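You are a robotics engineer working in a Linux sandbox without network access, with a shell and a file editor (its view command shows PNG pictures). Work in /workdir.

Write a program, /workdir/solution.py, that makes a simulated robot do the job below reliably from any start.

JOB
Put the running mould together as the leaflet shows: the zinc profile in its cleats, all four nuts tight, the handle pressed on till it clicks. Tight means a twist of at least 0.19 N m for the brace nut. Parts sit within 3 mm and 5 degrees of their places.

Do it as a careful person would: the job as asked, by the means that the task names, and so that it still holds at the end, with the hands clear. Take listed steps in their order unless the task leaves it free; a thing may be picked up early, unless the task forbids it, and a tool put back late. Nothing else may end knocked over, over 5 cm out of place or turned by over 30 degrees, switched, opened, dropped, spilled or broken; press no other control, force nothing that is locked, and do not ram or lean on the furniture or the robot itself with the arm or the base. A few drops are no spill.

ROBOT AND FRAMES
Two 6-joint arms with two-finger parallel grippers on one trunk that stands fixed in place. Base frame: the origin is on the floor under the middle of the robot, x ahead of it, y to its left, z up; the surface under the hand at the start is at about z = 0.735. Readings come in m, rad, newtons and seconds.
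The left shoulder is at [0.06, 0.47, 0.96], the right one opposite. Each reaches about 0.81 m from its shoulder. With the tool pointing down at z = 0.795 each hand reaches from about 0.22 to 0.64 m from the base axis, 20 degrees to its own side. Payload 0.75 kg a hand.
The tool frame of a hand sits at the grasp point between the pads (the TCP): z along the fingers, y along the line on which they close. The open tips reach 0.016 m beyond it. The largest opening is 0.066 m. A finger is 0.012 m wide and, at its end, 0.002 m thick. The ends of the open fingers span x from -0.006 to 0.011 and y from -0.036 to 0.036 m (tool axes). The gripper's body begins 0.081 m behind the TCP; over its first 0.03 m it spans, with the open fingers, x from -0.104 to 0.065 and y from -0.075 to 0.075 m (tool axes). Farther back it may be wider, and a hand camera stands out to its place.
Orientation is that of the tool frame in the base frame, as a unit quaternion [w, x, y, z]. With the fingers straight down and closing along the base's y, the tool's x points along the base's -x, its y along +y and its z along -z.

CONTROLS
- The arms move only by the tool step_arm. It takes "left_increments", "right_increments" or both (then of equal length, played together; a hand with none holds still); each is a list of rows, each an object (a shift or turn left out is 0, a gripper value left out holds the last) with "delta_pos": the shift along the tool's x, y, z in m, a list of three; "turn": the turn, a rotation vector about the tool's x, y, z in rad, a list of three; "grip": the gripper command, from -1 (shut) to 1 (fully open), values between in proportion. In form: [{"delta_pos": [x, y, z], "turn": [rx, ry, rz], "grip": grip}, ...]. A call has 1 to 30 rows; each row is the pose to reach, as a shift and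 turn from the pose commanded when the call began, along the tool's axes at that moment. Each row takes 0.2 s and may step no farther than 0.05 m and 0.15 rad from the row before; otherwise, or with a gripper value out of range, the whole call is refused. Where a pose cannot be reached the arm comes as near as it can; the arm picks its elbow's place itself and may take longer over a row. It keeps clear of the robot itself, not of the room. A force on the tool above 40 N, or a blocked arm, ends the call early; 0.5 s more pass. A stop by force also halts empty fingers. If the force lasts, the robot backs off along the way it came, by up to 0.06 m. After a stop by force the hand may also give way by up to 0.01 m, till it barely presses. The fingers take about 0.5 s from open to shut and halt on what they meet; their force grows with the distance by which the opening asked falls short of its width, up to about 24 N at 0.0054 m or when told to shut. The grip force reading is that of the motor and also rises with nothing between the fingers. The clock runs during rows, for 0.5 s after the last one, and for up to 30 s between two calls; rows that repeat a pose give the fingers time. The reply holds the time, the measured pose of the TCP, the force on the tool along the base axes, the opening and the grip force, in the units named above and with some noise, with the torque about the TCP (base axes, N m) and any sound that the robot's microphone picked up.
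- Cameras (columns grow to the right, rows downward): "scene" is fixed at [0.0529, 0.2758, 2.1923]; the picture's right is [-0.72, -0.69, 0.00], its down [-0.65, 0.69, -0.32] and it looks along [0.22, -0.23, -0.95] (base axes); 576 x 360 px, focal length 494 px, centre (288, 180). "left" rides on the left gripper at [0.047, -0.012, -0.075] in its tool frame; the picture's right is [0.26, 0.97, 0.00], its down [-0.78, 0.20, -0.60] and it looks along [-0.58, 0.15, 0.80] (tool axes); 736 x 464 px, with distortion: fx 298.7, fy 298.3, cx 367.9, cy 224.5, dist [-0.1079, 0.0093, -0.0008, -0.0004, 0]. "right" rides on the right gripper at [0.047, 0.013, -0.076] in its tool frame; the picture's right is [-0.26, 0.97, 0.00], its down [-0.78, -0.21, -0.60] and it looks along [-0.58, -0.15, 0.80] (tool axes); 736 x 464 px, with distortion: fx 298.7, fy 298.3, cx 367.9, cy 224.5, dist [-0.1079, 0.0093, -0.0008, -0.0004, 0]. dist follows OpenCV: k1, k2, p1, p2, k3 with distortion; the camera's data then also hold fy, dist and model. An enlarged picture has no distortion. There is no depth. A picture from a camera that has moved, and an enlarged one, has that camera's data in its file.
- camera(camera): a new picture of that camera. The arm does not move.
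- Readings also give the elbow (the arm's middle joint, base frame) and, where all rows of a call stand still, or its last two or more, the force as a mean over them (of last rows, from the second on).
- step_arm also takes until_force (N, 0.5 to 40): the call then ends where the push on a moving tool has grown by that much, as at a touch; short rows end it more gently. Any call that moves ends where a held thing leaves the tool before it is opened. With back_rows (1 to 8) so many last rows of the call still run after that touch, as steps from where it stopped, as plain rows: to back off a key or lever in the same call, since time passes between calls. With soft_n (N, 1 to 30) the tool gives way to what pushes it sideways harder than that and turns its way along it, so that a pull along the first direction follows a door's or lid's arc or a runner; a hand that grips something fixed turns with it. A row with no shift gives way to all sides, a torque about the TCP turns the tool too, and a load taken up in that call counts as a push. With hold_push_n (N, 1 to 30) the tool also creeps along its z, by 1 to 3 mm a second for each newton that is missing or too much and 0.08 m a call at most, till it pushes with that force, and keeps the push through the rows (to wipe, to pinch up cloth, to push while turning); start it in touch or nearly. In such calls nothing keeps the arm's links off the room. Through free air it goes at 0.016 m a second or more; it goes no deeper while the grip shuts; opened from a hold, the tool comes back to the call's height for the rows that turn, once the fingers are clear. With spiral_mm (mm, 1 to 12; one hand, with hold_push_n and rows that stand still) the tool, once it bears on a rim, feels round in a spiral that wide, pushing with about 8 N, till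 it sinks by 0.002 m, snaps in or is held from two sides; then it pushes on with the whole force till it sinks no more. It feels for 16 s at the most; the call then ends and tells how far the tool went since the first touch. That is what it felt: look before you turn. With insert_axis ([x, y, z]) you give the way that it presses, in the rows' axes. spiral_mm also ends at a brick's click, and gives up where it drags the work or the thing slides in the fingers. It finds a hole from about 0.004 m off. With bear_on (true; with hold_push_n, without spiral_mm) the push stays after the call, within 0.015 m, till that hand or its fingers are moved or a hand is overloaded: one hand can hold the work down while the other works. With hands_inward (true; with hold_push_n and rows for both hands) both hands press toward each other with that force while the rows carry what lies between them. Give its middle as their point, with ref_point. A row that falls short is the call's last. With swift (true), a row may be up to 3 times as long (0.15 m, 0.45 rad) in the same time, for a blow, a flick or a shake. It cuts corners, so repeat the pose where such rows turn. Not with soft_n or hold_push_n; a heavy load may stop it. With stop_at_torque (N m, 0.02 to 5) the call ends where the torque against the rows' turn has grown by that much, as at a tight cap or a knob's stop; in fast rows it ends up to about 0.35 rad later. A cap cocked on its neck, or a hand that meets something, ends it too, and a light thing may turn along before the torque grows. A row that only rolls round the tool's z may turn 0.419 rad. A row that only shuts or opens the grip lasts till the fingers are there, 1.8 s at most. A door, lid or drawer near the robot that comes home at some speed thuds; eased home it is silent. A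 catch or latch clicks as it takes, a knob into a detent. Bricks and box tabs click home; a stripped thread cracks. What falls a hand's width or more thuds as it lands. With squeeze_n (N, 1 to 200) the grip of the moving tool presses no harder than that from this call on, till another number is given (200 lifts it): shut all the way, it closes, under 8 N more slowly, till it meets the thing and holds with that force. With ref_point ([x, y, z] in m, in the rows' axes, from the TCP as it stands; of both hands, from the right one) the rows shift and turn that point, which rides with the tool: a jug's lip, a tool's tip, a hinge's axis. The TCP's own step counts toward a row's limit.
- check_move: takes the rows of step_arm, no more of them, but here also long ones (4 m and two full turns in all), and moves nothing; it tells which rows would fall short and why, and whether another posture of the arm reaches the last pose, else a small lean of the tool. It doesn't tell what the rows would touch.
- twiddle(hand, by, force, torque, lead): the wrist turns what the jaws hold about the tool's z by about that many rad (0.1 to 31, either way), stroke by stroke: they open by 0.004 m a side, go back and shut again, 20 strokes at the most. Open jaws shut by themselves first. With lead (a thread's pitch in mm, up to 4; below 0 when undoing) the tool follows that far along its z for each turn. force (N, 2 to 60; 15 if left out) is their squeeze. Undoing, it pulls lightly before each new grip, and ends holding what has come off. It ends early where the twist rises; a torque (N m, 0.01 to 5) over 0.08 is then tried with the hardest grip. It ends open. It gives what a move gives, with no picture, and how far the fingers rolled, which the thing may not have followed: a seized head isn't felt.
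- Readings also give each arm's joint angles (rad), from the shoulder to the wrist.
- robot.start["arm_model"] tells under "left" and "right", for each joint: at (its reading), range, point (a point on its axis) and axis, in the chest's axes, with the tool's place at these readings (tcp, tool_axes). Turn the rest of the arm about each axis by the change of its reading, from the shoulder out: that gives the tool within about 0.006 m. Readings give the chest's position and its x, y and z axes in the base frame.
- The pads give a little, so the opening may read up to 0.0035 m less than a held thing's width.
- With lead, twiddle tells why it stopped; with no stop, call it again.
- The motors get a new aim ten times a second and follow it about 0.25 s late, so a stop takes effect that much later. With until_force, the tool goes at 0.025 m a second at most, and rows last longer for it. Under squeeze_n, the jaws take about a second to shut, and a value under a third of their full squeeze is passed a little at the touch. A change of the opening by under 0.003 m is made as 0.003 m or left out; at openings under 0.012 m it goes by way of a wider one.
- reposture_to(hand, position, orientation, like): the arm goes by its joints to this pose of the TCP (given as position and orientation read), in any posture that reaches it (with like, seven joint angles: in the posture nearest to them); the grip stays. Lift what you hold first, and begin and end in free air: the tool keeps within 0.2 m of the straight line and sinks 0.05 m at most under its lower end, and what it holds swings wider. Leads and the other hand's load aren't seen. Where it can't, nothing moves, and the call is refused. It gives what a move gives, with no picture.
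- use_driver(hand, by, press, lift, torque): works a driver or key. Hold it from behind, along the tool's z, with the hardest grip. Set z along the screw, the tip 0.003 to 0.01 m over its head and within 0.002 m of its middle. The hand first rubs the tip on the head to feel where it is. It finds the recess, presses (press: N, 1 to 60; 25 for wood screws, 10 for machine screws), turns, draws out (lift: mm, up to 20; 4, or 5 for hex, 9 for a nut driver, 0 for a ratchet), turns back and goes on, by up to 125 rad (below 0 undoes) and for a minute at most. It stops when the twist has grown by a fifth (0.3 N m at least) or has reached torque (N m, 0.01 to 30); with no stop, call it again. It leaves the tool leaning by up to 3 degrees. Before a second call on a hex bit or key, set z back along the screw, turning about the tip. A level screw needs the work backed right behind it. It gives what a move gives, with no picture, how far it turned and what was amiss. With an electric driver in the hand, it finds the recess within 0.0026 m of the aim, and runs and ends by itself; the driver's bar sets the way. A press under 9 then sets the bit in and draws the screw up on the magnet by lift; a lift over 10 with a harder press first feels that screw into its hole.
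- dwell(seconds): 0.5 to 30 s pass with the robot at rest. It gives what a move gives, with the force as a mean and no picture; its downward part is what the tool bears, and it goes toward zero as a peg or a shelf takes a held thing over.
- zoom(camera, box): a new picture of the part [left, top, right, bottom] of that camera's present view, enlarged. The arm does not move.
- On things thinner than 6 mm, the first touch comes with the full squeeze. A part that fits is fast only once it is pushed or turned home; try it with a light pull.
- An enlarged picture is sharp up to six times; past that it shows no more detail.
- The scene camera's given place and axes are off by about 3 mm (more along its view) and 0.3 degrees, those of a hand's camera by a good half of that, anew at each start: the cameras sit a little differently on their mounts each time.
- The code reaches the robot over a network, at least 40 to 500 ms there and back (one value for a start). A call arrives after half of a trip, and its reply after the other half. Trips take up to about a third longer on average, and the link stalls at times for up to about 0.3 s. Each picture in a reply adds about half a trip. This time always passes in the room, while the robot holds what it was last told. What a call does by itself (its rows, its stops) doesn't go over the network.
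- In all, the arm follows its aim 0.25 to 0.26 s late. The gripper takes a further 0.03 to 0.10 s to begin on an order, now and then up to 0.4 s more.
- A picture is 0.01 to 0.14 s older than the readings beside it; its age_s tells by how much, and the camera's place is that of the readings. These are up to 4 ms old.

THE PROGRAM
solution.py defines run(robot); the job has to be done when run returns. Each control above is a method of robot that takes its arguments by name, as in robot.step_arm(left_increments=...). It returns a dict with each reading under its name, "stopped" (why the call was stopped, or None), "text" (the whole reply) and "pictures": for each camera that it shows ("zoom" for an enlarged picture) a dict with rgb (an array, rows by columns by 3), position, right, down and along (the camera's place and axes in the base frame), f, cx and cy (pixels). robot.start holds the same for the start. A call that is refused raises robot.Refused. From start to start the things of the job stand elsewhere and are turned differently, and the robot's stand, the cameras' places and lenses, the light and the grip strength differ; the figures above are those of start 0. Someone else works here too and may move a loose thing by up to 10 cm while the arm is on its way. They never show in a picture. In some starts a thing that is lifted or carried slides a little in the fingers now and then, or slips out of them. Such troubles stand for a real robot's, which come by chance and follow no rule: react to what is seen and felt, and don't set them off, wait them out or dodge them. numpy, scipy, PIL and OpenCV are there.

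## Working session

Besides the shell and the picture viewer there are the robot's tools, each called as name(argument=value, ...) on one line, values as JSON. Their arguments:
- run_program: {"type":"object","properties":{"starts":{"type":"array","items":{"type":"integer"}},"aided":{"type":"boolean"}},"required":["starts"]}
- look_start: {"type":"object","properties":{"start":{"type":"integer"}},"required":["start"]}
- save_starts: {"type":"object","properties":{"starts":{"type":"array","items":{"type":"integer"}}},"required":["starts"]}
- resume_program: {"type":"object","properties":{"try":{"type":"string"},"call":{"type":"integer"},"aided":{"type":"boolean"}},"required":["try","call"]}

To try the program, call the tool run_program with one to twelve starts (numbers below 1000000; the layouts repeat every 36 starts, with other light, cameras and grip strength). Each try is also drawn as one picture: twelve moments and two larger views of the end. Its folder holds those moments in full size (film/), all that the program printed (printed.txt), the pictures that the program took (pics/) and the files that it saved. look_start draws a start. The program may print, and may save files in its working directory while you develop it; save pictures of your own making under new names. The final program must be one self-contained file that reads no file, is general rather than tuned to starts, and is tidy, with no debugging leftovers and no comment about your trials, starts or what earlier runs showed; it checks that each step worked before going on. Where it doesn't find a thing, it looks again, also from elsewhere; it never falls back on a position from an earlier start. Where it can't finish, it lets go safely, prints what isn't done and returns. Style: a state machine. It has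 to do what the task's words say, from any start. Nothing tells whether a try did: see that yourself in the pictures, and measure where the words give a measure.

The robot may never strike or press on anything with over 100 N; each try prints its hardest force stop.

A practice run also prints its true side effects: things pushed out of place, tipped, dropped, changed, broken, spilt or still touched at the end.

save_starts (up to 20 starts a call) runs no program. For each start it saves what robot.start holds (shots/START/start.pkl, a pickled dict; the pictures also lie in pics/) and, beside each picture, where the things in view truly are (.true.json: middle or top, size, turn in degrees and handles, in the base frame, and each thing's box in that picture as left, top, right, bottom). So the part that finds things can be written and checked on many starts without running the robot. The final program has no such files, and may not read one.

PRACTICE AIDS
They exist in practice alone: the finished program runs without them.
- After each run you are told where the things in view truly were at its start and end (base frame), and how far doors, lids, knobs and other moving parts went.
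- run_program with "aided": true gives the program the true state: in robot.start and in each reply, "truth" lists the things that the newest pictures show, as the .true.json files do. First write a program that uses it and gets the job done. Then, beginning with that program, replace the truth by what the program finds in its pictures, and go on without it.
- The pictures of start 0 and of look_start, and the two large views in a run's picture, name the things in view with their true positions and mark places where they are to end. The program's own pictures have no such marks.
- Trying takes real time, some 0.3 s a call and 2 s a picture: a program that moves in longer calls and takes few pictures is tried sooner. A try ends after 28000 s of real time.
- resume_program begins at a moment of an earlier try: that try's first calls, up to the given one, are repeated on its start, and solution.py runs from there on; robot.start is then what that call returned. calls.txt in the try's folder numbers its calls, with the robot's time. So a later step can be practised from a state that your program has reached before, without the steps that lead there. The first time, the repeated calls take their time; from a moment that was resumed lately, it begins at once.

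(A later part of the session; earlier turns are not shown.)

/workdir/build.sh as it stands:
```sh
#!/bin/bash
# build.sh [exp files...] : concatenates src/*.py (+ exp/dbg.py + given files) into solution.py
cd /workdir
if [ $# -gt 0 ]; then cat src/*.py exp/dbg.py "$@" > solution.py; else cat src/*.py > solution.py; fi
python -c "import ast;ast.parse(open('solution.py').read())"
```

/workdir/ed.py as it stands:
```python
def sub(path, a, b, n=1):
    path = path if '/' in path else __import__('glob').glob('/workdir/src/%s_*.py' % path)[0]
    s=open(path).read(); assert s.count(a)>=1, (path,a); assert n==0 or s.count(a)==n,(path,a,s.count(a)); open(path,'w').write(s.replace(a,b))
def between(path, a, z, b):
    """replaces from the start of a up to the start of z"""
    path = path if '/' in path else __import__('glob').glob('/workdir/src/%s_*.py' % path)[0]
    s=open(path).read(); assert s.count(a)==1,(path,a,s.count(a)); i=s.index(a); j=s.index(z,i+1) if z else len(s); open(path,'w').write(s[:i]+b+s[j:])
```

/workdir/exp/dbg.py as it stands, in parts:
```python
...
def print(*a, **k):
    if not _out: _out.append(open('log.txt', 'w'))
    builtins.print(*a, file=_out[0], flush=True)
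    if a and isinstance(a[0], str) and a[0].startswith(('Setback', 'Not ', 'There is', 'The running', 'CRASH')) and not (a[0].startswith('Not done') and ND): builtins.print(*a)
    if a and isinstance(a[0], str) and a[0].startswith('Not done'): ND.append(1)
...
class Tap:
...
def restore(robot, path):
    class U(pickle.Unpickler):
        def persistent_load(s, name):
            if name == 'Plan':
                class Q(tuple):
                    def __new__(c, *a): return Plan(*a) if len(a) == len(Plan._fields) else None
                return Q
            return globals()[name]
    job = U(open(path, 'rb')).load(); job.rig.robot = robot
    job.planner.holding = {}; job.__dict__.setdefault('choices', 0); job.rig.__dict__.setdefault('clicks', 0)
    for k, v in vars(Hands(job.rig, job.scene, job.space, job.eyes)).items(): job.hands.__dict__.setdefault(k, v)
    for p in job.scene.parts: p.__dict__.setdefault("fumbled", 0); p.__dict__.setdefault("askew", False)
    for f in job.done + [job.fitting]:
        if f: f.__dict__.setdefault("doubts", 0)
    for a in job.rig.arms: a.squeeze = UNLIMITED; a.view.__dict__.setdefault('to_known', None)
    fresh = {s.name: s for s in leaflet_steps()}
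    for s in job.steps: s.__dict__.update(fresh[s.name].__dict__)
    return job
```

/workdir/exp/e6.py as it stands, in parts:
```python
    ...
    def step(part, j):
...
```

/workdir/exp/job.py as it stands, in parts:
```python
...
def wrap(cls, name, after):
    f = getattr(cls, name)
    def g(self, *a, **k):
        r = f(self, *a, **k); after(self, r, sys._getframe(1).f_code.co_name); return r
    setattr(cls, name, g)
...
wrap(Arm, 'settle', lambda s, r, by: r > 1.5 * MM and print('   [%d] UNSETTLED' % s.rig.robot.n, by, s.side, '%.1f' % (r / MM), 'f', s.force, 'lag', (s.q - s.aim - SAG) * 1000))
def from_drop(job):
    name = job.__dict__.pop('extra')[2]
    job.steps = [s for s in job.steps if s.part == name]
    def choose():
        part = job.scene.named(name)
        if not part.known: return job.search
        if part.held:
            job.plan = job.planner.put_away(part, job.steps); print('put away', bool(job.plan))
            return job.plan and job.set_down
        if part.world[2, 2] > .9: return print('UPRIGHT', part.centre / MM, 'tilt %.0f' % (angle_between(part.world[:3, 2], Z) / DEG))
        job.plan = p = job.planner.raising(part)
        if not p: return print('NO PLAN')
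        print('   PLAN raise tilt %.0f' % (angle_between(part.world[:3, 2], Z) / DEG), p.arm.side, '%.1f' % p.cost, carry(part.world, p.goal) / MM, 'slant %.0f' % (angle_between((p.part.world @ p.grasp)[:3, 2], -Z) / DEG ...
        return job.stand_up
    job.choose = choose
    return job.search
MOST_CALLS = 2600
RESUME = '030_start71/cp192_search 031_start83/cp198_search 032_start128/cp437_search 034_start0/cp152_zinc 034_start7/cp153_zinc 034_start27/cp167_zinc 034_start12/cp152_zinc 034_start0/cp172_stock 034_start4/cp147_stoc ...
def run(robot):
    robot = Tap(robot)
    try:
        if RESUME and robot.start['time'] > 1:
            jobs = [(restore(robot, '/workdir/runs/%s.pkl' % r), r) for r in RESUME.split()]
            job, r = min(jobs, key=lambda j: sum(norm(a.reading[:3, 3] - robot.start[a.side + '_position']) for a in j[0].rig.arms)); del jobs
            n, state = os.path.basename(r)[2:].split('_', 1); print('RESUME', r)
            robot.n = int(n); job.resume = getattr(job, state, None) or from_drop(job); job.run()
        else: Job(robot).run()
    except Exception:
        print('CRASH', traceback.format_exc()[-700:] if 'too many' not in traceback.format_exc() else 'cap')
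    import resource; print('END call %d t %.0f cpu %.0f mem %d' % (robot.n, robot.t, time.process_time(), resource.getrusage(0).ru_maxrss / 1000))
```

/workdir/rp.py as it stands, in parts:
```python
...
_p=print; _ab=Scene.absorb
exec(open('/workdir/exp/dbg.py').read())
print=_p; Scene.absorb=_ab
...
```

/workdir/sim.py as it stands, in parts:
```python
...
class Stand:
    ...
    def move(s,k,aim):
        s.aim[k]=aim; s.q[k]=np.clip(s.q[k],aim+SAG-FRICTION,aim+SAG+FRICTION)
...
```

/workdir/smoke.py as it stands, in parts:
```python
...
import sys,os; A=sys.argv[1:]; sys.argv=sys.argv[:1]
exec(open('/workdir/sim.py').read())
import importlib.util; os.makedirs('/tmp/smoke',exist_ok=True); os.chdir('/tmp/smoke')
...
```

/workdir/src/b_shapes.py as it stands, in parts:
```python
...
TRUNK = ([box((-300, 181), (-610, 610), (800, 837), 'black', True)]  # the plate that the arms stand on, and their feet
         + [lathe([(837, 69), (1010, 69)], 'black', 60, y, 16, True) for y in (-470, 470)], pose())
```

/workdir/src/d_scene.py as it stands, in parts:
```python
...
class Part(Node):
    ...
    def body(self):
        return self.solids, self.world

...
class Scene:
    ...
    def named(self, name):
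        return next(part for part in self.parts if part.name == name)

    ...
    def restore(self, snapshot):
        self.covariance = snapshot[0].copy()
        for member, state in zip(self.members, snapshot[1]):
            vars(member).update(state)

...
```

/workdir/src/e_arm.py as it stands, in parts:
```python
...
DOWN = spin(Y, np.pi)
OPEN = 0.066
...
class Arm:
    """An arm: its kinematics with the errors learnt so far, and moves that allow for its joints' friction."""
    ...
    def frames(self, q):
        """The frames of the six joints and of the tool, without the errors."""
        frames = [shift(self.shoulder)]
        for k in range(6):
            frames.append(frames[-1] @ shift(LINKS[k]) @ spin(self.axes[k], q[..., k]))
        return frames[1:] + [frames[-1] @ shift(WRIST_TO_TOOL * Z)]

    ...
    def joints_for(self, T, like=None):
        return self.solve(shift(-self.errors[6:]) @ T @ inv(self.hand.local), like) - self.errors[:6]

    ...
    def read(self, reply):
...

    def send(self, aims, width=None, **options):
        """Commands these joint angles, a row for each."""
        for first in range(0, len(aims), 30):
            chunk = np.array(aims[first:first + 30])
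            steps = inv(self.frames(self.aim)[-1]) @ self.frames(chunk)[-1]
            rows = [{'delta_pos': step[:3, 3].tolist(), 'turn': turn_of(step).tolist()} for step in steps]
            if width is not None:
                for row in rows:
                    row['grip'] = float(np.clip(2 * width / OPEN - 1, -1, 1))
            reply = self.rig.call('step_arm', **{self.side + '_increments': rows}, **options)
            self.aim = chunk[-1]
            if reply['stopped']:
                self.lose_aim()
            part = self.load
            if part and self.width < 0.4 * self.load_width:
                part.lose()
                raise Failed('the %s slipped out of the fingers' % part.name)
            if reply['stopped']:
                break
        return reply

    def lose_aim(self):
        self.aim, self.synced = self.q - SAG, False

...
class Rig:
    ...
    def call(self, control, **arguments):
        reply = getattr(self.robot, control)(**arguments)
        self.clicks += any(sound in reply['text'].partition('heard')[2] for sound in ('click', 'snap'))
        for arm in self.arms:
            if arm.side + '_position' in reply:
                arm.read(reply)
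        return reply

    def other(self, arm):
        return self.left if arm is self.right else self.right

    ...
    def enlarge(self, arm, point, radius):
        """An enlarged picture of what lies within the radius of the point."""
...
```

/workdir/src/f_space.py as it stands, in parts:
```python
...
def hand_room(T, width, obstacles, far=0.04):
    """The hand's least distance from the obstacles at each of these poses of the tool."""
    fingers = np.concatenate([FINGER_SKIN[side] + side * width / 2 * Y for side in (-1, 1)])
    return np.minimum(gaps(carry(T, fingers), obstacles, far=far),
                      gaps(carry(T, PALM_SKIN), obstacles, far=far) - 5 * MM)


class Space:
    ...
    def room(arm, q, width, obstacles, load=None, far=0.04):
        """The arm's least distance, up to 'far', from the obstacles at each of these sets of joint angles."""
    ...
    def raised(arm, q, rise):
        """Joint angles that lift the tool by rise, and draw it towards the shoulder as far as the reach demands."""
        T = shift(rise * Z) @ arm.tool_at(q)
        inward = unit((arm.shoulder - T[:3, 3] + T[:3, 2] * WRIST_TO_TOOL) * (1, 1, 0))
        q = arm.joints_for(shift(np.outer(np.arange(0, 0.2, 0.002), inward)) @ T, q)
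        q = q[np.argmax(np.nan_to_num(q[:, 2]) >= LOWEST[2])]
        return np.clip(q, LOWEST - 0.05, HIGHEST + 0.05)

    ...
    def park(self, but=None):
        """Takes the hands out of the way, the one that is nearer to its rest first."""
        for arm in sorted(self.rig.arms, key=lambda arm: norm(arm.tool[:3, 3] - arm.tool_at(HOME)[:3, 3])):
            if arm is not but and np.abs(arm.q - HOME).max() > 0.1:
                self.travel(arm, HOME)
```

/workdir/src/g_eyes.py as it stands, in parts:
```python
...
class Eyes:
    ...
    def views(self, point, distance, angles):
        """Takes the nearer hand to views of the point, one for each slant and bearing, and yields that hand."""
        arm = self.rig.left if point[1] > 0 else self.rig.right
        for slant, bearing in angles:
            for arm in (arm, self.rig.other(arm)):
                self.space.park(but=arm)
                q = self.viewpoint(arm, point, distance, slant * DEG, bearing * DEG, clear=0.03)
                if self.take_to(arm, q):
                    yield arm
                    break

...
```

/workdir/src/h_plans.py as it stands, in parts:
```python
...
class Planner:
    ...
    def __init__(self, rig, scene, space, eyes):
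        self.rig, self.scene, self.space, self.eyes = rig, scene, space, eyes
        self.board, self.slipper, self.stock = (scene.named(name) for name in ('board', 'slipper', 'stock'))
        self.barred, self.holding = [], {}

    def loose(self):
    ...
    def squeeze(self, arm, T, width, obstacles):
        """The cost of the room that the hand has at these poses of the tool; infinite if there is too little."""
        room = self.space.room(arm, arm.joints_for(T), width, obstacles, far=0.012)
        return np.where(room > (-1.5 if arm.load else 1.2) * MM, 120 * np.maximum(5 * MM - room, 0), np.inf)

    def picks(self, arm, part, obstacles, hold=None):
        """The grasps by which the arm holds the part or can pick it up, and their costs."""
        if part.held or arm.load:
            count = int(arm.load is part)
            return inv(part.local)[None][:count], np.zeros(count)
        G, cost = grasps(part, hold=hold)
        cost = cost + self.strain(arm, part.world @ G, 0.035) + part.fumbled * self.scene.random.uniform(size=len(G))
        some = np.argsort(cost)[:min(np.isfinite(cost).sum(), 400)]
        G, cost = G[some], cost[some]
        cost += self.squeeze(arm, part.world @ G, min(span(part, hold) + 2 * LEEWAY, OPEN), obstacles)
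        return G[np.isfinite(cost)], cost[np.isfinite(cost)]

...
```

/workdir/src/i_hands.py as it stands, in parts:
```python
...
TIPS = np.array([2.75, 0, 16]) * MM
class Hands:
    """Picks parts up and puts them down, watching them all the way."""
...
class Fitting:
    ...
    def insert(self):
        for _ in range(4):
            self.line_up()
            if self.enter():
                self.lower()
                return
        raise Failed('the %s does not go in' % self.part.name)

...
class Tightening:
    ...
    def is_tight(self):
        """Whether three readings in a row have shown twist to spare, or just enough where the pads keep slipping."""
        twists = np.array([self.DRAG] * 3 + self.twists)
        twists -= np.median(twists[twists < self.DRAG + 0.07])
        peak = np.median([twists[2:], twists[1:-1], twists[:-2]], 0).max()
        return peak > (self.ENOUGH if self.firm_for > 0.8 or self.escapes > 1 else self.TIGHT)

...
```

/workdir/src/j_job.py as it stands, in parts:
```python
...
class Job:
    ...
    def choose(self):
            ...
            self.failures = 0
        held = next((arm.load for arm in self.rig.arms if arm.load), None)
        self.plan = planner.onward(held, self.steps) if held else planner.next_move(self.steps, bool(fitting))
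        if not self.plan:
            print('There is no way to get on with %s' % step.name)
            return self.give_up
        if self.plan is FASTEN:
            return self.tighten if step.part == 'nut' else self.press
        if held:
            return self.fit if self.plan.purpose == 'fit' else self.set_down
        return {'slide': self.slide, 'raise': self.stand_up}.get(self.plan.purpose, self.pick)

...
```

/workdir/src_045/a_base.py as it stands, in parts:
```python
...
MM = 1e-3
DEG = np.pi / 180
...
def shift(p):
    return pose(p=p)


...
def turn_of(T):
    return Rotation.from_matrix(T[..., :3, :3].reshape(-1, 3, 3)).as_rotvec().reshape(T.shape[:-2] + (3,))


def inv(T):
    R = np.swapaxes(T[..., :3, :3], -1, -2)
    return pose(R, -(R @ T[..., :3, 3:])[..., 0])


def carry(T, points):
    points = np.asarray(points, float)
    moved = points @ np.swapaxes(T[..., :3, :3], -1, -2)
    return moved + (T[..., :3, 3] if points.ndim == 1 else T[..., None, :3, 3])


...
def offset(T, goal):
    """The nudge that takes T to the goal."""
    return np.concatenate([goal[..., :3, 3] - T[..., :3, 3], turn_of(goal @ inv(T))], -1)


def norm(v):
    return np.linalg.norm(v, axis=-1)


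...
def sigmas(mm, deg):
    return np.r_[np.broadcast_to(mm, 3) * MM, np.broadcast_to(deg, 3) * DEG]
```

```bash
cd /workdir && cat > /tmp/e.py <<'EOF'
import sys; sys.path.insert(0,'/workdir')
from ed import *
sub('e', '''    def send(self, aims, width=None, **options):
        """Commands these joint angles, a row for each."""
        for first in range(0, len(aims), 30):
            chunk = np.array(aims[first:first + 30])
            steps = inv(self.frames(self.aim)[-1]) @ self.frames(chunk)[-1]
            rows = [{'delta_pos': step[:3, 3].tolist(), 'turn': turn_of(step).tolist()} for step in steps]
''', '''    def rows(self, aims):
        steps = inv(self.frames(self.aim)[-1]) @ self.frames(aims)[-1]
        return [{'delta_pos': step[:3, 3].tolist(), 'turn': turn_of(step).tolist()} for step in steps]

    def permits(self, aims):
        """Whether the robot, which keeps clear of its own body, would get to the last of these joint angles."""
        text = self.rig.call('check_move', **{self.side + '_increments': self.rows(aims)})['text']
        return ' %d (' % len(aims) not in text or 'body' not in text

    def send(self, aims, width=None, **options):
        """Commands these joint angles, a row for each."""
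        for first in range(0, len(aims), 30):
            chunk = np.array(aims[first:first + 30])
            rows = self.rows(chunk)
''')
sub('h', "        self.barred, self.holding = [], {}\n", "        self.barred, self.shunned, self.holding = [], [], {}\n")
sub('h', '''        room = self.space.room(arm, arm.joints_for(T), width, obstacles, far=0.012)
''', '''        room = self.space.room(arm, arm.joints_for(T), width, obstacles, far=0.012)
        for shunned in self.shunned if len(T) else []:
            room[norm(offset(T, shunned) / sigmas(30, 20)) < 1] = -1
''')
sub('h', '''    def picks(self, arm, part, obstacles, hold=None):
''', '''    def confirm(self, plan):
        """Asks the robot about a plan that takes the hand near its body. Poses that it would not go to are shunned."""
        arm, places = plan.arm, [plan.part.world] * (not plan.part.held) + [plan.goal] * (plan.purpose != 'raise')
        for T in np.array(places) @ plan.grasp:
            q = arm.joints_for(shift(-2 * MM * Z) @ T)
            if hand_room(T[None], OPEN, [TRUNK])[0] < 0.03:
                high = self.space.raised(arm, q, 0.12)
                if not arm.permits(np.r_[np.linspace(arm.aim, high, 20), np.linspace(high, q, 10)]):
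                    self.shunned.append(T)
                    return False
        return True

    def picks(self, arm, part, obstacles, hold=None):
''')
sub('j', '''        if held:
            return self.fit if''', '''        if not planner.confirm(self.plan):
            return self.choose
        if held:
            return self.fit if''')
sub('i', "self.firm_for > 0.8 or", "self.firm_for > 1.4 or")
sub('/workdir/exp/dbg.py', "job.planner.holding = {};", "job.planner.holding = {}; job.planner.__dict__.setdefault('shunned', []);")
sub('/workdir/exp/job.py', "def from_drop(job):", '''wrap(Arm, 'permits', lambda s, r, by: print('   permits', s.side, r))
_send = Arm.send
def send(self, aims, width=None, **o):
    r = _send(self, aims, width, **o)
    if 'hold_push_n' in o:
        h = self.scene.named('handle')
        print('   push', self.rig.robot.n, o['hold_push_n'], 'f', self.force, 'tips', (carry(self.tool, TIPS) - carry(h.world, (0, 0, .041))) / MM, 'tilt', turn_of(self.tool @ inv(DOWN))[:2] / DEG, 'w %.1f' % (self.width / MM), 'lag', (self.q - self.aim) * 1000)
        if LOUD: print(r['text'][:330]); self.rig.enlarge(self.rig.other(self), carry(h.world, (0, 0, .03)), .04)
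    return r
Arm.send = send
LOUD = True
def from_drop(job):''')
sub('/workdir/exp/job.py', "RESUME = '", "RESUME = '048_start145/cp1283_press 048_start171/cp1308_press 048_start144/cp1048_choose 048_start168/cpXXXX_choose ")
EOF
python /tmp/e.py; grep -B12 "UNSETTLED close_on right 14.3" runs/048_start168/log.txt | grep "== choose"; sed -i 's/^MOST_CALLS = .*/MOST_CALLS = 60/' exp/job.py; grep -n "class Stand" -A30 sim.py | head -60
```

```text
== choose call 1134 t 1454 cpu 269
8:class Stand:
9-    class Refused(Exception): pass
10-    def __init__(s,start): s.start=start; s.n=0; s.t=0; s.hook=None
11-    def bind(s,job):
12-        s.job=job; s.arms={a.side:a for a in job.rig.arms}
13-        s.aim={k:a.aim.copy() for k,a in s.arms.items()}; s.q={k:a.q.copy() for k,a in s.arms.items()}; s.w={k:OPEN for k in s.arms}; s.text=''; s.worst=(1,'')
14-    def reply(s,**more):
15-        s.n+=1; o=dict(stopped=None,text=s.text,time=s.t,**more); s.text=''
16-        for k,a in s.arms.items():
17-            T=a.frames(s.q[k])[-1]
18-            o.update({k+'_position':T[:3,3],k+'_orientation':np.roll(Rotation.from_matrix(T[:3,:3]).as_quat(),1),k+'_width':s.w[k],k+'_grasp_force':0,
19-                k+'_wrist_force':np.zeros(3),k+'_moment':np.array([0,0,.35 if s.job.fitting and s.job.fitting.turned>37 else .04]),k+'_joint angles':np.insert(s.q[k],2,0)})
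20-        return o
21-    def move(s,k,aim):
22-        s.aim[k]=aim; s.q[k]=np.clip(s.q[k],aim+SAG-FRICTION,aim+SAG+FRICTION)
23-    def step_arm(s,left_increments=None,right_increments=None,**kw):
24-        k='left' if left_increments else 'right'; a=s.arms[k]; T0=a.frames(s.aim[k])[-1]; last=T0
25-        for r in left_increments or right_increments:
26-            T=T0@pose(rotation(r['turn']),r['delta_pos']); d=inv(last)@T; last=T; s.t+=.2
27-            roll=norm(turn_of(d)[:2])<1e-6 and norm(d[:3,3])<1e-6
28-            if norm(d[:3,3])>.05 or norm(turn_of(d))>(.419 if roll else .15): raise s.Refused('row too long')
29-            q=a.solve(T,s.aim[k] if abs(s.aim[k][4])>.3 else None)
30-            if abs(s.aim[k][4])<=.3: q=min((a.solve(T,np.full(6,v)) for v in(1,-1)),key=lambda q:np.abs(q-s.aim[k]).max())
31-            if np.isnan(q).any(): raise Exception('unreachable row')
32-            s.move(k,q)
33-            if 'grip' in r:
34-                w=(r['grip']+1)/2*OPEN
35-                if w<s.w[k] and not a.load:
36-                    T=a.tool_at(s.q[k]); bodies=[p.body for p in s.job.scene.parts if p.known]
37-                    hits=[cast(bodies,carry(T,np.array([.0025,sg*(s.w[k]/2+.002),.011])),-sg*T[None,:3,1])[0][0] for sg in(1,-1)]
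38-                    w=max(w,s.w[k]+.004-sum(hits)-.001) if np.isfinite(hits).all() else w
```

```bash
cd /workdir && cat > /tmp/e.py <<'EOF'
import sys; sys.path.insert(0,'/workdir')
from ed import *
sub('h', """        arm, places = plan.arm, [plan.part.world] * (not plan.part.held) + [plan.goal] * (plan.purpose != 'raise')
""", """        arm, places = plan.arm, [] if plan.part.held else [plan.part.world]
        places += [] if plan.purpose in ('raise', 'hold') else [plan.goal]
""")
sub('j', """        self.space.park(but=arm)
        tightening =""", """        if hold and not self.planner.confirm(hold):
            return self.choose
        self.space.park(but=arm)
        tightening =""")
sub('/workdir/exp/job.py', 'cpXXXX', 'cp1134')
sub('/workdir/sim.py', "    def move(s,k,aim):", "    def check_move(s,**kw): return dict(text='every row is in reach')\n    def move(s,k,aim):")
EOF
python /tmp/e.py; ./build.sh exp/job.py
```

```text
(no output)
```

resume_program(try="048_start145", call=1283, aided=true)

```text
start 145: the program ran to its end; ended at 1855 s after 27 calls; force stops 0; side effects: none; picture: runs/050_start145/film.png
truly, at the start (base frame, m): stock middle [0.486, -0.36, 0.797], turned -90.0 degrees; zinc profile middle [0.406, -0.335, 0.795], turned -90.0 degrees; pillar middle [0.551, 0.276, 0.774], turned -49.0 degrees; long brace middle [0.495, 0.26, 0.757], turned -89.0 degrees; pillar middle [0.351, 0.357, 0.774], turned -117.0 degrees; short brace middle [0.435, 0.26, 0.757], turned -92.0 degrees; brace nut middle [0.55, 0.151, 0.752], turned -117.0 degrees; brace nut middle [0.241, 0.24, 0.752], turned -131.0 degrees; brace nut middle [0.381, -0.177, 0.752], turned 117.0 degrees; brace nut middle [0.244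, -0.22, 0.752], turned -131.0 degrees; red handle middle [0.429, -0.228, 0.758], turned 103.0 degrees; slipper middle [0.395, 0.03, 0.797], turned -90.0 degrees; running mould work board middle [0.4, -0.04, 0.749], turned -90.0 degrees
truly, at the end (base frame, m): stock middle [0.331, 0.021, 0.797], turned -93.0 degrees; zinc profile middle [0.322, -0.008, 0.8], turned -93.0 degrees; pillar middle [0.238, 0.096, 0.799], turned -8.0 degrees; long brace middle [0.285, 0.014, 0.834], turned 119.0 degrees; pillar middle [0.439, 0.084, 0.799], turned 106.0 degrees; short brace middle [0.385, 0.037, 0.834], turned -138.0 degrees; brace nut middle [0.239, 0.096, 0.847], turned -99.0 degrees; brace nut middle [0.438, 0.084, 0.847], turned -94.0 degrees; brace nut middle [0.333, -0.009, 0.847], turned 104.0 degrees; brace nut middle [0.33, -0.067, 0.847], turned -166.0 degrees; red handle middle [0.338, 0.096, 0.85], turned 133.0 degrees
The running mould is together.
```

```bash
cd /workdir; grep -v '   pic' runs/050_start145/log.txt | cut -c1-220 | head -80
```

```text
RESUME 048_start145/cp1283_press
== press call 1283 t 1800 cpu 1
   upright left None
   [1293] SOUND ['heard: snap']
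   push 1293 15 f [-2.6  3.4 18.9] tips [-0.4  0.6 -1.8] tilt [-0.1 -0. ] w 0.0 lag [ -2.7   2.9  14.8   2.4 -23.1  -3.4]
time: 1822.2
left_position: [0.3392, 0.0947, 0.8855]
left_orientation: [0.002, 0.495, 0.869, -0.001]
left_wrist_force: [-2.6, 3.4, 18.9]
left_mean force: [-0.94, 1.65, 16.69]
left_moment: [0.41, 0.33, 0.01]
left_width: 0.0
left_grasp_force: 23.3
left_joint angles: [0.932, 0.473, 0.0, 1.491, 0.0, 1.173, -0.105]
left_elbow: [0.172
   pressed, clicks 1
   rest True [-0.2 -0.3 -0.5] turn [-0.2  0.1 -0.1]
== tick call 1301 t 1827 cpu 6
Done: the handle pressed on its peg
== choose call 1301 t 1827 cpu 6
== inspect call 1301 t 1827 cpu 6
The running mould is together.
END call 1310 t 1855 cpu 9 mem 171
```

```bash
cd /workdir; sed -n 1284,1306p runs/048_start145/calls.txt | cut -c1-200; echo; sed -n 1284,1298p runs/050_start145/calls.txt | cut -c1-200; ls runs/048_start145/pics | grep '^12[89]\|^13[0-4]' | grep png | tr '\n' ' '; grep -n "pic 12[89]\|pic 13[0-4]" runs/048_start145/log.txt | cut -c1-170
```

```text
1284 1806.7 s step_arm
1285 1809.0 s step_arm
1286 1809.9 s reposture_to
1287 1813.7 s step_arm
1288 1813.9 s camera
1289 1816.0 s step_arm
1290 1816.2 s camera
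1291 1817.9 s step_arm
1292 1818.8 s step_arm
1293 1819.7 s step_arm
1294 1820.6 s step_arm
1295 1824.3 s step_arm
1296 1828.0 s step_arm
1297 1831.7 s step_arm
1298 1834.5 s step_arm
1299 1836.2 s step_arm
1300 1836.3 s camera
1301 1837.1 s camera
1302 1837.8 s zoom
1303 1838.3 s camera
1304 1839.0 s zoom
1305 1841.5 s step_arm
1306 1841.7 s camera

1284 1806.1 s step_arm
1285 1808.5 s step_arm
1286 1809.4 s reposture_to
1287 1813.2 s step_arm
1288 1813.4 s camera
1289 1815.7 s step_arm
1290 1815.8 s camera
1291 1817.6 s step_arm
1292 1818.5 s step_arm
1293 1822.2 s step_arm
1294 1822.4 s zoom
1295 1825.3 s step_arm
1296 1827.0 s step_arm
1297 1827.2 s camera
1298 1828.1 s camera
1291_zoom.png 1292_right.png 1298_right.png 1300_right.png 1307_right.png 1312_left.png 1313_zoom.png 1314_right.png 1316_zoom.png 1317_right.png 131_left.png 1324_zoom.png 1325_right.png 1327_zoom.png 1328_right.png 1330_zoom.png 1331_right.png 1333_zoom.png 1334_right.png 1336_zoom.png 1337_right.png 1340_zoom.png 1341_right.png 1344_left.png 1345_left.png 1346_zoom.png 1347_right.png 1348_zoom.png 82:      pic 133 l f1118 slip:1.00 stoc:0.92
83:      pic 134 r f298 boar:1.00 stoc:0.74 slip:0.51 leaf:0.82 nut:0.93
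725:      pic 1280 l f298 boar:0.94 slip:0.85 stoc:0.68 long:0.86 shor:0.85 zinc:0.86 pill:1.00 nut:0.87 nut:0.80 nut:0.86 nut:0.87 leaf:0.97
726:      pic 1281 l f1443 slip:0.90 stoc:0.82 shor:0.84 zinc:0.94 pill:0.98 nut:0.89 nut:0.89
727:      pic 1282 r f298 boar:0.77 slip:0.97 shor:0.96 pill:0.96 nut:0.80 leaf:1.00
728:      pic 1283 r f600 boar:0.75 slip:0.97 shor:0.97 pill:1.00 nut:0.81 leaf:1.00
733:      pic 1288 r f298 boar:0.98 slip:0.84 long:0.95 stoc:0.82 zinc:0.95 shor:0.93 pill:1.00 hand:0.62 nut:0.89 nut:0.69 nut:0.81 leaf:1.00
734:      pic 1290 l f298 boar:0.98 slip:0.90 stoc:0.80 long:1.00 zinc:0.77 hand:0.71 pill:1.00 leaf:0.81
736:      pic 1300 r f298 boar:0.98 slip:0.85 long:0.95 stoc:0.81 zinc:0.93 shor:0.89 pill:0.85 pill:1.00 hand:0.69 nut:0.89 nut:0.73 nut:0.84 leaf:1.00
737:      pic 1301 r f298 boar:0.95 slip:0.85 long:0.95 stoc:0.61 zinc:0.94 shor:0.93 pill:0.85 pill:1.00 nut:0.88 nut:0.75 nut:0.84 leaf:1.00
738:      pic 1302 r f1453 boar:0.83 slip:0.84 stoc:0.74 zinc:1.00 shor:1.00 nut:0.67
739:      pic 1303 l f298 boar:0.99 slip:0.90 stoc:0.73 long:1.00 shor:0.99 zinc:0.85 pill:1.00 nut:0.87 nut:0.92 nut:0.75 leaf:0.89
740:      pic 1304 l f760 slip:0.91 stoc:0.76 long:1.00 zinc:0.94 pill:1.00
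747:      pic 1306 r f298 boar:0.98 slip:0.87 long:0.95 stoc:0.81 zinc:0.97 shor:0.92 pill:0.93 pill:0.96 hand:0.67 nut:0.90 nut:0.70 nut:0.79 leaf:1.00
748:      pic 1307 r f298 boar:0.95 slip:0.86 long:0.92 stoc:0.60 zinc:0.96 shor:0.91 pill:0.92 pill:0.96 nut:0.92 nut:0.78 nut:0.83 leaf:1.00
749:      pic 1308 r f1453 boar:0.85 slip:0.84 stoc:0.70 zinc:1.00 shor:1.00 nut:0.66
750:      pic 1309 l f298 boar:0.97 slip:0.90 stoc:0.70 long:1.00 shor:0.99 zinc:0.84 pill:1.00 nut:0.87 nut:0.89 nut:0.92 leaf:0.90
751:      pic 1310 l f768 slip:0.90 stoc:0.76 zinc:0.94 pill:1.00
756:      pic 1316 r f298 boar:0.98 slip:0.84 long:0.94 stoc:0.79 zinc:0.96 shor:0.97 pill:0.83 pill:1.00 hand:0.66 nut:0.86 nut:0.76 nut:0.81 leaf:1.00
757:      pic 1318 l f298 boar:0.95 slip:0.91 stoc:0.84 long:1.00 zinc:0.77 hand:0.65 pill:1.00 leaf:0.88
759:      pic 1329 r f298 boar:0.99 slip:0.84 long:0.92 stoc:0.79 zinc:0.95 shor:0.90 pill:0.92 pill:1.00 hand:0.64 nut:0.90 nut:0.74 nut:0.84 leaf:1.00
760:      pic 1330 r f298 boar:0.97 slip:0.86 long:0.91 stoc:0.66 zinc:0.93 shor:0.91 pill:0.85 pill:1.00 nut:0.89 nut:0.76 nut:0.86 leaf:1.00
761:      pic 1331 r f1453 boar:0.85 slip:0.84 stoc:0.69 zinc:1.00 shor:1.00 nut:0.67
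762:      pic 1332 l f298 boar:0.98 slip:0.89 stoc:0.68 long:1.00 shor:0.99 zinc:0.76 pill:1.00 nut:0.84 nut:0.92 leaf:0.91
763:      pic 1333 l f759 slip:0.88 stoc:0.75 zinc:0.96 pill:1.00
770:      pic 1334 r f298 boar:0.99 slip:0.86 long:0.95 stoc:0.83 zinc:0.94 shor:0.89 pill:0.93 pill:1.00 hand:0.61 nut:0.92 nut:0.72 nut:0.89 leaf:1.00
771:      pic 1335 r f298 boar:0.96 slip:0.82 long:0.93 stoc:0.62 zinc:0.94 shor:0.91 pill:0.93 pill:1.00 nut:0.92 nut:0.69 nut:0.90 leaf:1.00
772:      pic 1336 r f1453 boar:0.85 slip:0.86 stoc:0.69 zinc:1.00 shor:1.00 nut:0.69
773:      pic 1337 l f298 boar:0.97 slip:0.89 stoc:0.71 long:1.00 shor:0.98 zinc:0.81 pill:1.00 nut:0.80 nut:0.89 leaf:0.90
774:      pic 1338 l f755 slip:0.90 stoc:0.76 long:1.00 shor:1.00 zinc:0.91 pill:1.00
779:      pic 1344 r f298 boar:0.98 slip:0.87 long:0.96 stoc:0.83 zinc:0.99 shor:0.94 pill:0.96 hand:0.68 nut:0.93 nut:0.74 nut:0.79 leaf:1.00
780:      pic 1346 l f298 boar:0.96 slip:0.91 stoc:0.87 long:1.00 zinc:0.77 hand:0.67 pill:1.00 leaf:0.79
```

```bash
cd /workdir && cat > exp/push.py <<'EOF'

LOUD = False
MOST_CALLS = 200
def ladder(self, arm, T, forces):
    for off in OFFSETS:
        if self.rig.clicks: break
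        print('  OFFSET', off)
        _press(self, arm, lambda: shift(np.array(off) * MM) @ T(), FORCES)
        h = self.scene.named('handle'); self.rig.enlarge(self.rig.other(arm), carry(h.world, (0, 0, .02)), .035)
_press = Hands.press; Hands.press = ladder
OFFSETS = [(6, 0, 0), (0, 6, 0), (-6, 0, 0), (0, -6, 0), (3, 0, 0), (0, 3, 0), (-3, 0, 0), (0, -3, 0), (0, 0, 0)]; FORCES = (15, 30)
EOF
./build.sh exp/job.py exp/push.py
```

```text
(no output)
```

resume_program(try="048_start145", call=1283, aided=true)

```text
start 145: the program ran to its end; ended at 1854 s after 27 calls; force stops 0; side effects: none; picture: runs/051_start145/film.png
truly, at the start (base frame, m): stock middle [0.486, -0.36, 0.797], turned -90.0 degrees; zinc profile middle [0.406, -0.335, 0.795], turned -90.0 degrees; pillar middle [0.551, 0.276, 0.774], turned -49.0 degrees; long brace middle [0.495, 0.26, 0.757], turned -89.0 degrees; pillar middle [0.351, 0.357, 0.774], turned -117.0 degrees; short brace middle [0.435, 0.26, 0.757], turned -92.0 degrees; brace nut middle [0.55, 0.151, 0.752], turned -117.0 degrees; brace nut middle [0.241, 0.24, 0.752], turned -131.0 degrees; brace nut middle [0.381, -0.177, 0.752], turned 117.0 degrees; brace nut middle [0.244, -0.22, 0.752], turned -131.0 degrees; red handle middle [0.429, -0.228, 0.758], turned 103.0 degrees; slipper middle [0.395, 0.03, 0.797], turned -90.0 degrees; running mould work board middle [0.4, -0.04, 0.749], turned -90.0 degrees
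truly, at the end (base frame, m): stock middle [0.331, 0.021, 0.797], turned -93.0 degrees; zinc profile middle [0.322, -0.008, 0.8], turned -93.0 degrees; pillar middle [0.238, 0.096, 0.799], turned -8.0 degrees; long brace middle [0.285, 0.014, 0.834], turned 119.0 degrees; pillar middle [0.439, 0.084, 0.799], turned 106.0 degrees; short brace middle [0.385, 0.037, 0.834], turned -138.0 degrees; brace nut middle [0.239, 0.096, 0.847], turned -99.0 degrees; brace nut middle [0.438, 0.085, 0.847], turned -94.0 degrees; brace nut middle [0.333, -0.009, 0.847], turned 104.0 degrees; brace nut middle [0.33, -0.067, 0.847], turned -166.0 degrees; red handle middle [0.338, 0.096, 0.85], turned 133.0 degrees
The running mould is together.
```

```bash
cd /workdir; grep -v '   pic' runs/051_start145/log.txt | cut -c1-220 | head -60
```

```text
RESUME 048_start145/cp1283_press
== press call 1283 t 1800 cpu 1
   upright left None
  OFFSET (6, 0, 0)
   [1293] SOUND ['heard: snap']
   push 1293 15 f [-1.5  2.2 20.1] tips [ 7.9 -0.6 -1.7] tilt [-0.2 -0.6] w 0.0 lag [  0.7   4.2  13.2  -0.8 -26.2   1.7]
   pressed, clicks 1
   rest True [-0.2 -0.3 -0.5] turn [-0.1 -0.   0.1]
== tick call 1301 t 1827 cpu 5
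Done: the handle pressed on its peg
== choose call 1301 t 1827 cpu 5
== inspect call 1301 t 1827 cpu 5
The running mould is together.
END call 1310 t 1854 cpu 7 mem 171
```

```bash
cd /workdir && cat > exp/push.py <<'EOF'

LOUD = False
MOST_CALLS = 200
def run(robot):
    robot = Tap(robot)
    job = restore(robot, '/workdir/runs/048_start145/cp1283_press.pkl'); robot.n = 1294
    for a in job.rig.arms: a.read(robot.start); a.lose_aim()
    arm = job.rig.left; h = job.scene.named('handle')
    print('before', arm.force, (carry(arm.tool, TIPS) - carry(h.world, (0, 0, .041))) / MM, arm.q)
    for f in (15, 22, 30):
        r = arm.send([arm.aim] * 15, hold_push_n=f); print(r['text'][:200].replace('\n', ' | '), '...', r['text'][-200:].replace('\n', ' | '))
        job.rig.enlarge(job.rig.right, carry(h.world, (0, 0, .03)), .045)
EOF
./build.sh exp/job.py exp/push.py
```

```text
(no output)
```

resume_program(try="048_start145", call=1294, aided=true)

```text
start 145: the program ran to its end; ended at 1833 s after 6 calls; force stops 0; side effects: horse handle is still touched; picture: runs/052_start145/film.png
truly, at the start (base frame, m): stock middle [0.486, -0.36, 0.797], turned -90.0 degrees; zinc profile middle [0.406, -0.335, 0.795], turned -90.0 degrees; pillar middle [0.551, 0.276, 0.774], turned -49.0 degrees; long brace middle [0.495, 0.26, 0.757], turned -89.0 degrees; pillar middle [0.351, 0.357, 0.774], turned -117.0 degrees; short brace middle [0.435, 0.26, 0.757], turned -92.0 degrees; brace nut middle [0.55, 0.151, 0.752], turned -117.0 degrees; brace nut middle [0.241, 0.24, 0.752], turned -131.0 degrees; brace nut middle [0.381, -0.177, 0.752], turned 117.0 degrees; brace nut middle [0.244, -0.22, 0.752], turned -131.0 degrees; red handle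 middle [0.429, -0.228, 0.758], turned 103.0 degrees; slipper middle [0.395, 0.03, 0.797], turned -90.0 degrees; running mould work board middle [0.4, -0.04, 0.749], turned -90.0 degrees
truly, at the end (base frame, m): stock middle [0.331, 0.02, 0.797], turned -93.0 degrees; zinc profile middle [0.322, -0.009, 0.8], turned -93.0 degrees; pillar middle [0.239, 0.096, 0.799], turned -8.0 degrees; long brace middle [0.285, 0.013, 0.834], turned 119.0 degrees; pillar middle [0.439, 0.084, 0.798], turned 106.0 degrees; short brace middle [0.385, 0.037, 0.834], turned -138.0 degrees; brace nut middle [0.239, 0.096, 0.847], turned -99.0 degrees; brace nut middle [0.439, 0.084, 0.847], turned -94.0 degrees; brace nut middle [0.333, -0.01, 0.847], turned 104.0 degrees; brace nut middle [0.33, -0.068, 0.847], turned -166.0 degrees; red handle middle [0.34, 0.094, 0.85], turned 133.0 degrees; slipper middle [0.339, 0.09, 0.797], turned -93.0 degrees; running mould work board middle [0.4, -0.04, 0.749], turned -90.0 degrees; leaflet middle [0.735, -0.049, 0.868], turned -82.0 degrees
```

```bash
cd /workdir; grep -v '   pic' runs/052_start145/log.txt | cut -c1-420 | head -60; ls runs/052_start145/pics
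```

```text
before [-6.8  9.2 -0.1] [0.1 1.2 1.8] [ 0.9  0.5  1.5 -0.   1.2 -0.1]
   push 1295 15 f [-1.3  3.3 17.1] tips [ 2.5 -2.6 -0.5] tilt [-0.1 -0.5] w 0.0 lag [  0.5  29.1   7.6   2.  -25.3  -2.5]
time: 1824.3 | left_position: [0.3424, 0.0909, 0.8868] | left_orientation: [0.006, 0.495, 0.869, -0.002] | left_wrist_force: [-1.3, 3.3, 17.1] | left_mean force: [-0.51, 1.71, 16.05] | left_moment: [0.34, 0.25, ... .0921, -0.4131, 1.259] | left joints allow a turn about the tool's z of: [2.967, -3.142] | chest position: [-0.0001, -0.0001, 0.9598] | chest axes: [[1.0, 0.0, 0.0002], [0.0, 1.0, 0.0], [-0.0002, 0.0, 1.0]
   [1296] NEWPLACE zinc profile [322.  -8. 800.] -93.0 0
   [1296] NEWPLACE pillar [238.  96. 799.] -8.0 0
   [1296] NEWPLACE pillar [439.  84. 798.] 106.0 0
   [1296] NEWPLACE brace nut [330. -67. 847.] -166.0 0
   [1296] NEWPLACE running mould work board [400. -40. 749.] -90.0 0
   [1296] NEWPLACE leaflet [735. -49. 868.] -82.0 0
   push 1297 22 f [-0.7  0.9 25.5] tips [ 2.8 -3.  -0.5] tilt [-0.1 -1. ] w 0.0 lag [  1.9  25.7  13.6  -1.5 -35.1   0.3]
time: 1828.3 | left_position: [0.3426, 0.0906, 0.8868] | left_orientation: [0.01, 0.495, 0.869, -0.002] | left_wrist_force: [-0.7, 0.9, 25.5] | left_mean force: [-0.36, 1.5, 24.47] | left_moment: [0.5, 0.32, -0 ... 1, -0.4131, 1.259] | left joints allow a turn about the tool's z of: [2.967, -3.142] | chest position: [-0.0002, -0.0, 0.9598] | chest axes: [[1.0, 0.0, 0.0004], [0.0, 1.0, -0.0001], [-0.0004, 0.0001, 1.0]
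   push 1299 30 f [-3.8  5.5 32.8] tips [ 3.5 -3.7 -0.6] tilt [-0.5 -1.4] w 0.0 lag [  0.3  23.4  17.5   1.9 -44.7   0.2]
time: 1832.3 | left_position: [0.3432, 0.09, 0.8868] | left_orientation: [0.013, 0.494, 0.87, -0.005] | left_wrist_force: [-3.8, 5.5, 32.8] | left_mean force: [-2.73, 4.85, 32.5] | left_moment: [0.66, 0.46, 0.0 ... 1, -0.4131, 1.259] | left joints allow a turn about the tool's z of: [2.967, -3.142] | chest position: [-0.0004, -0.0, 0.9598] | chest axes: [[1.0, 0.0, 0.0005], [0.0, 1.0, -0.0002], [-0.0005, 0.0002, 1.0]
1364_zoom.json
1364_zoom.png
1366_zoom.json
1366_zoom.png
1368_zoom.json
1368_zoom.png
```

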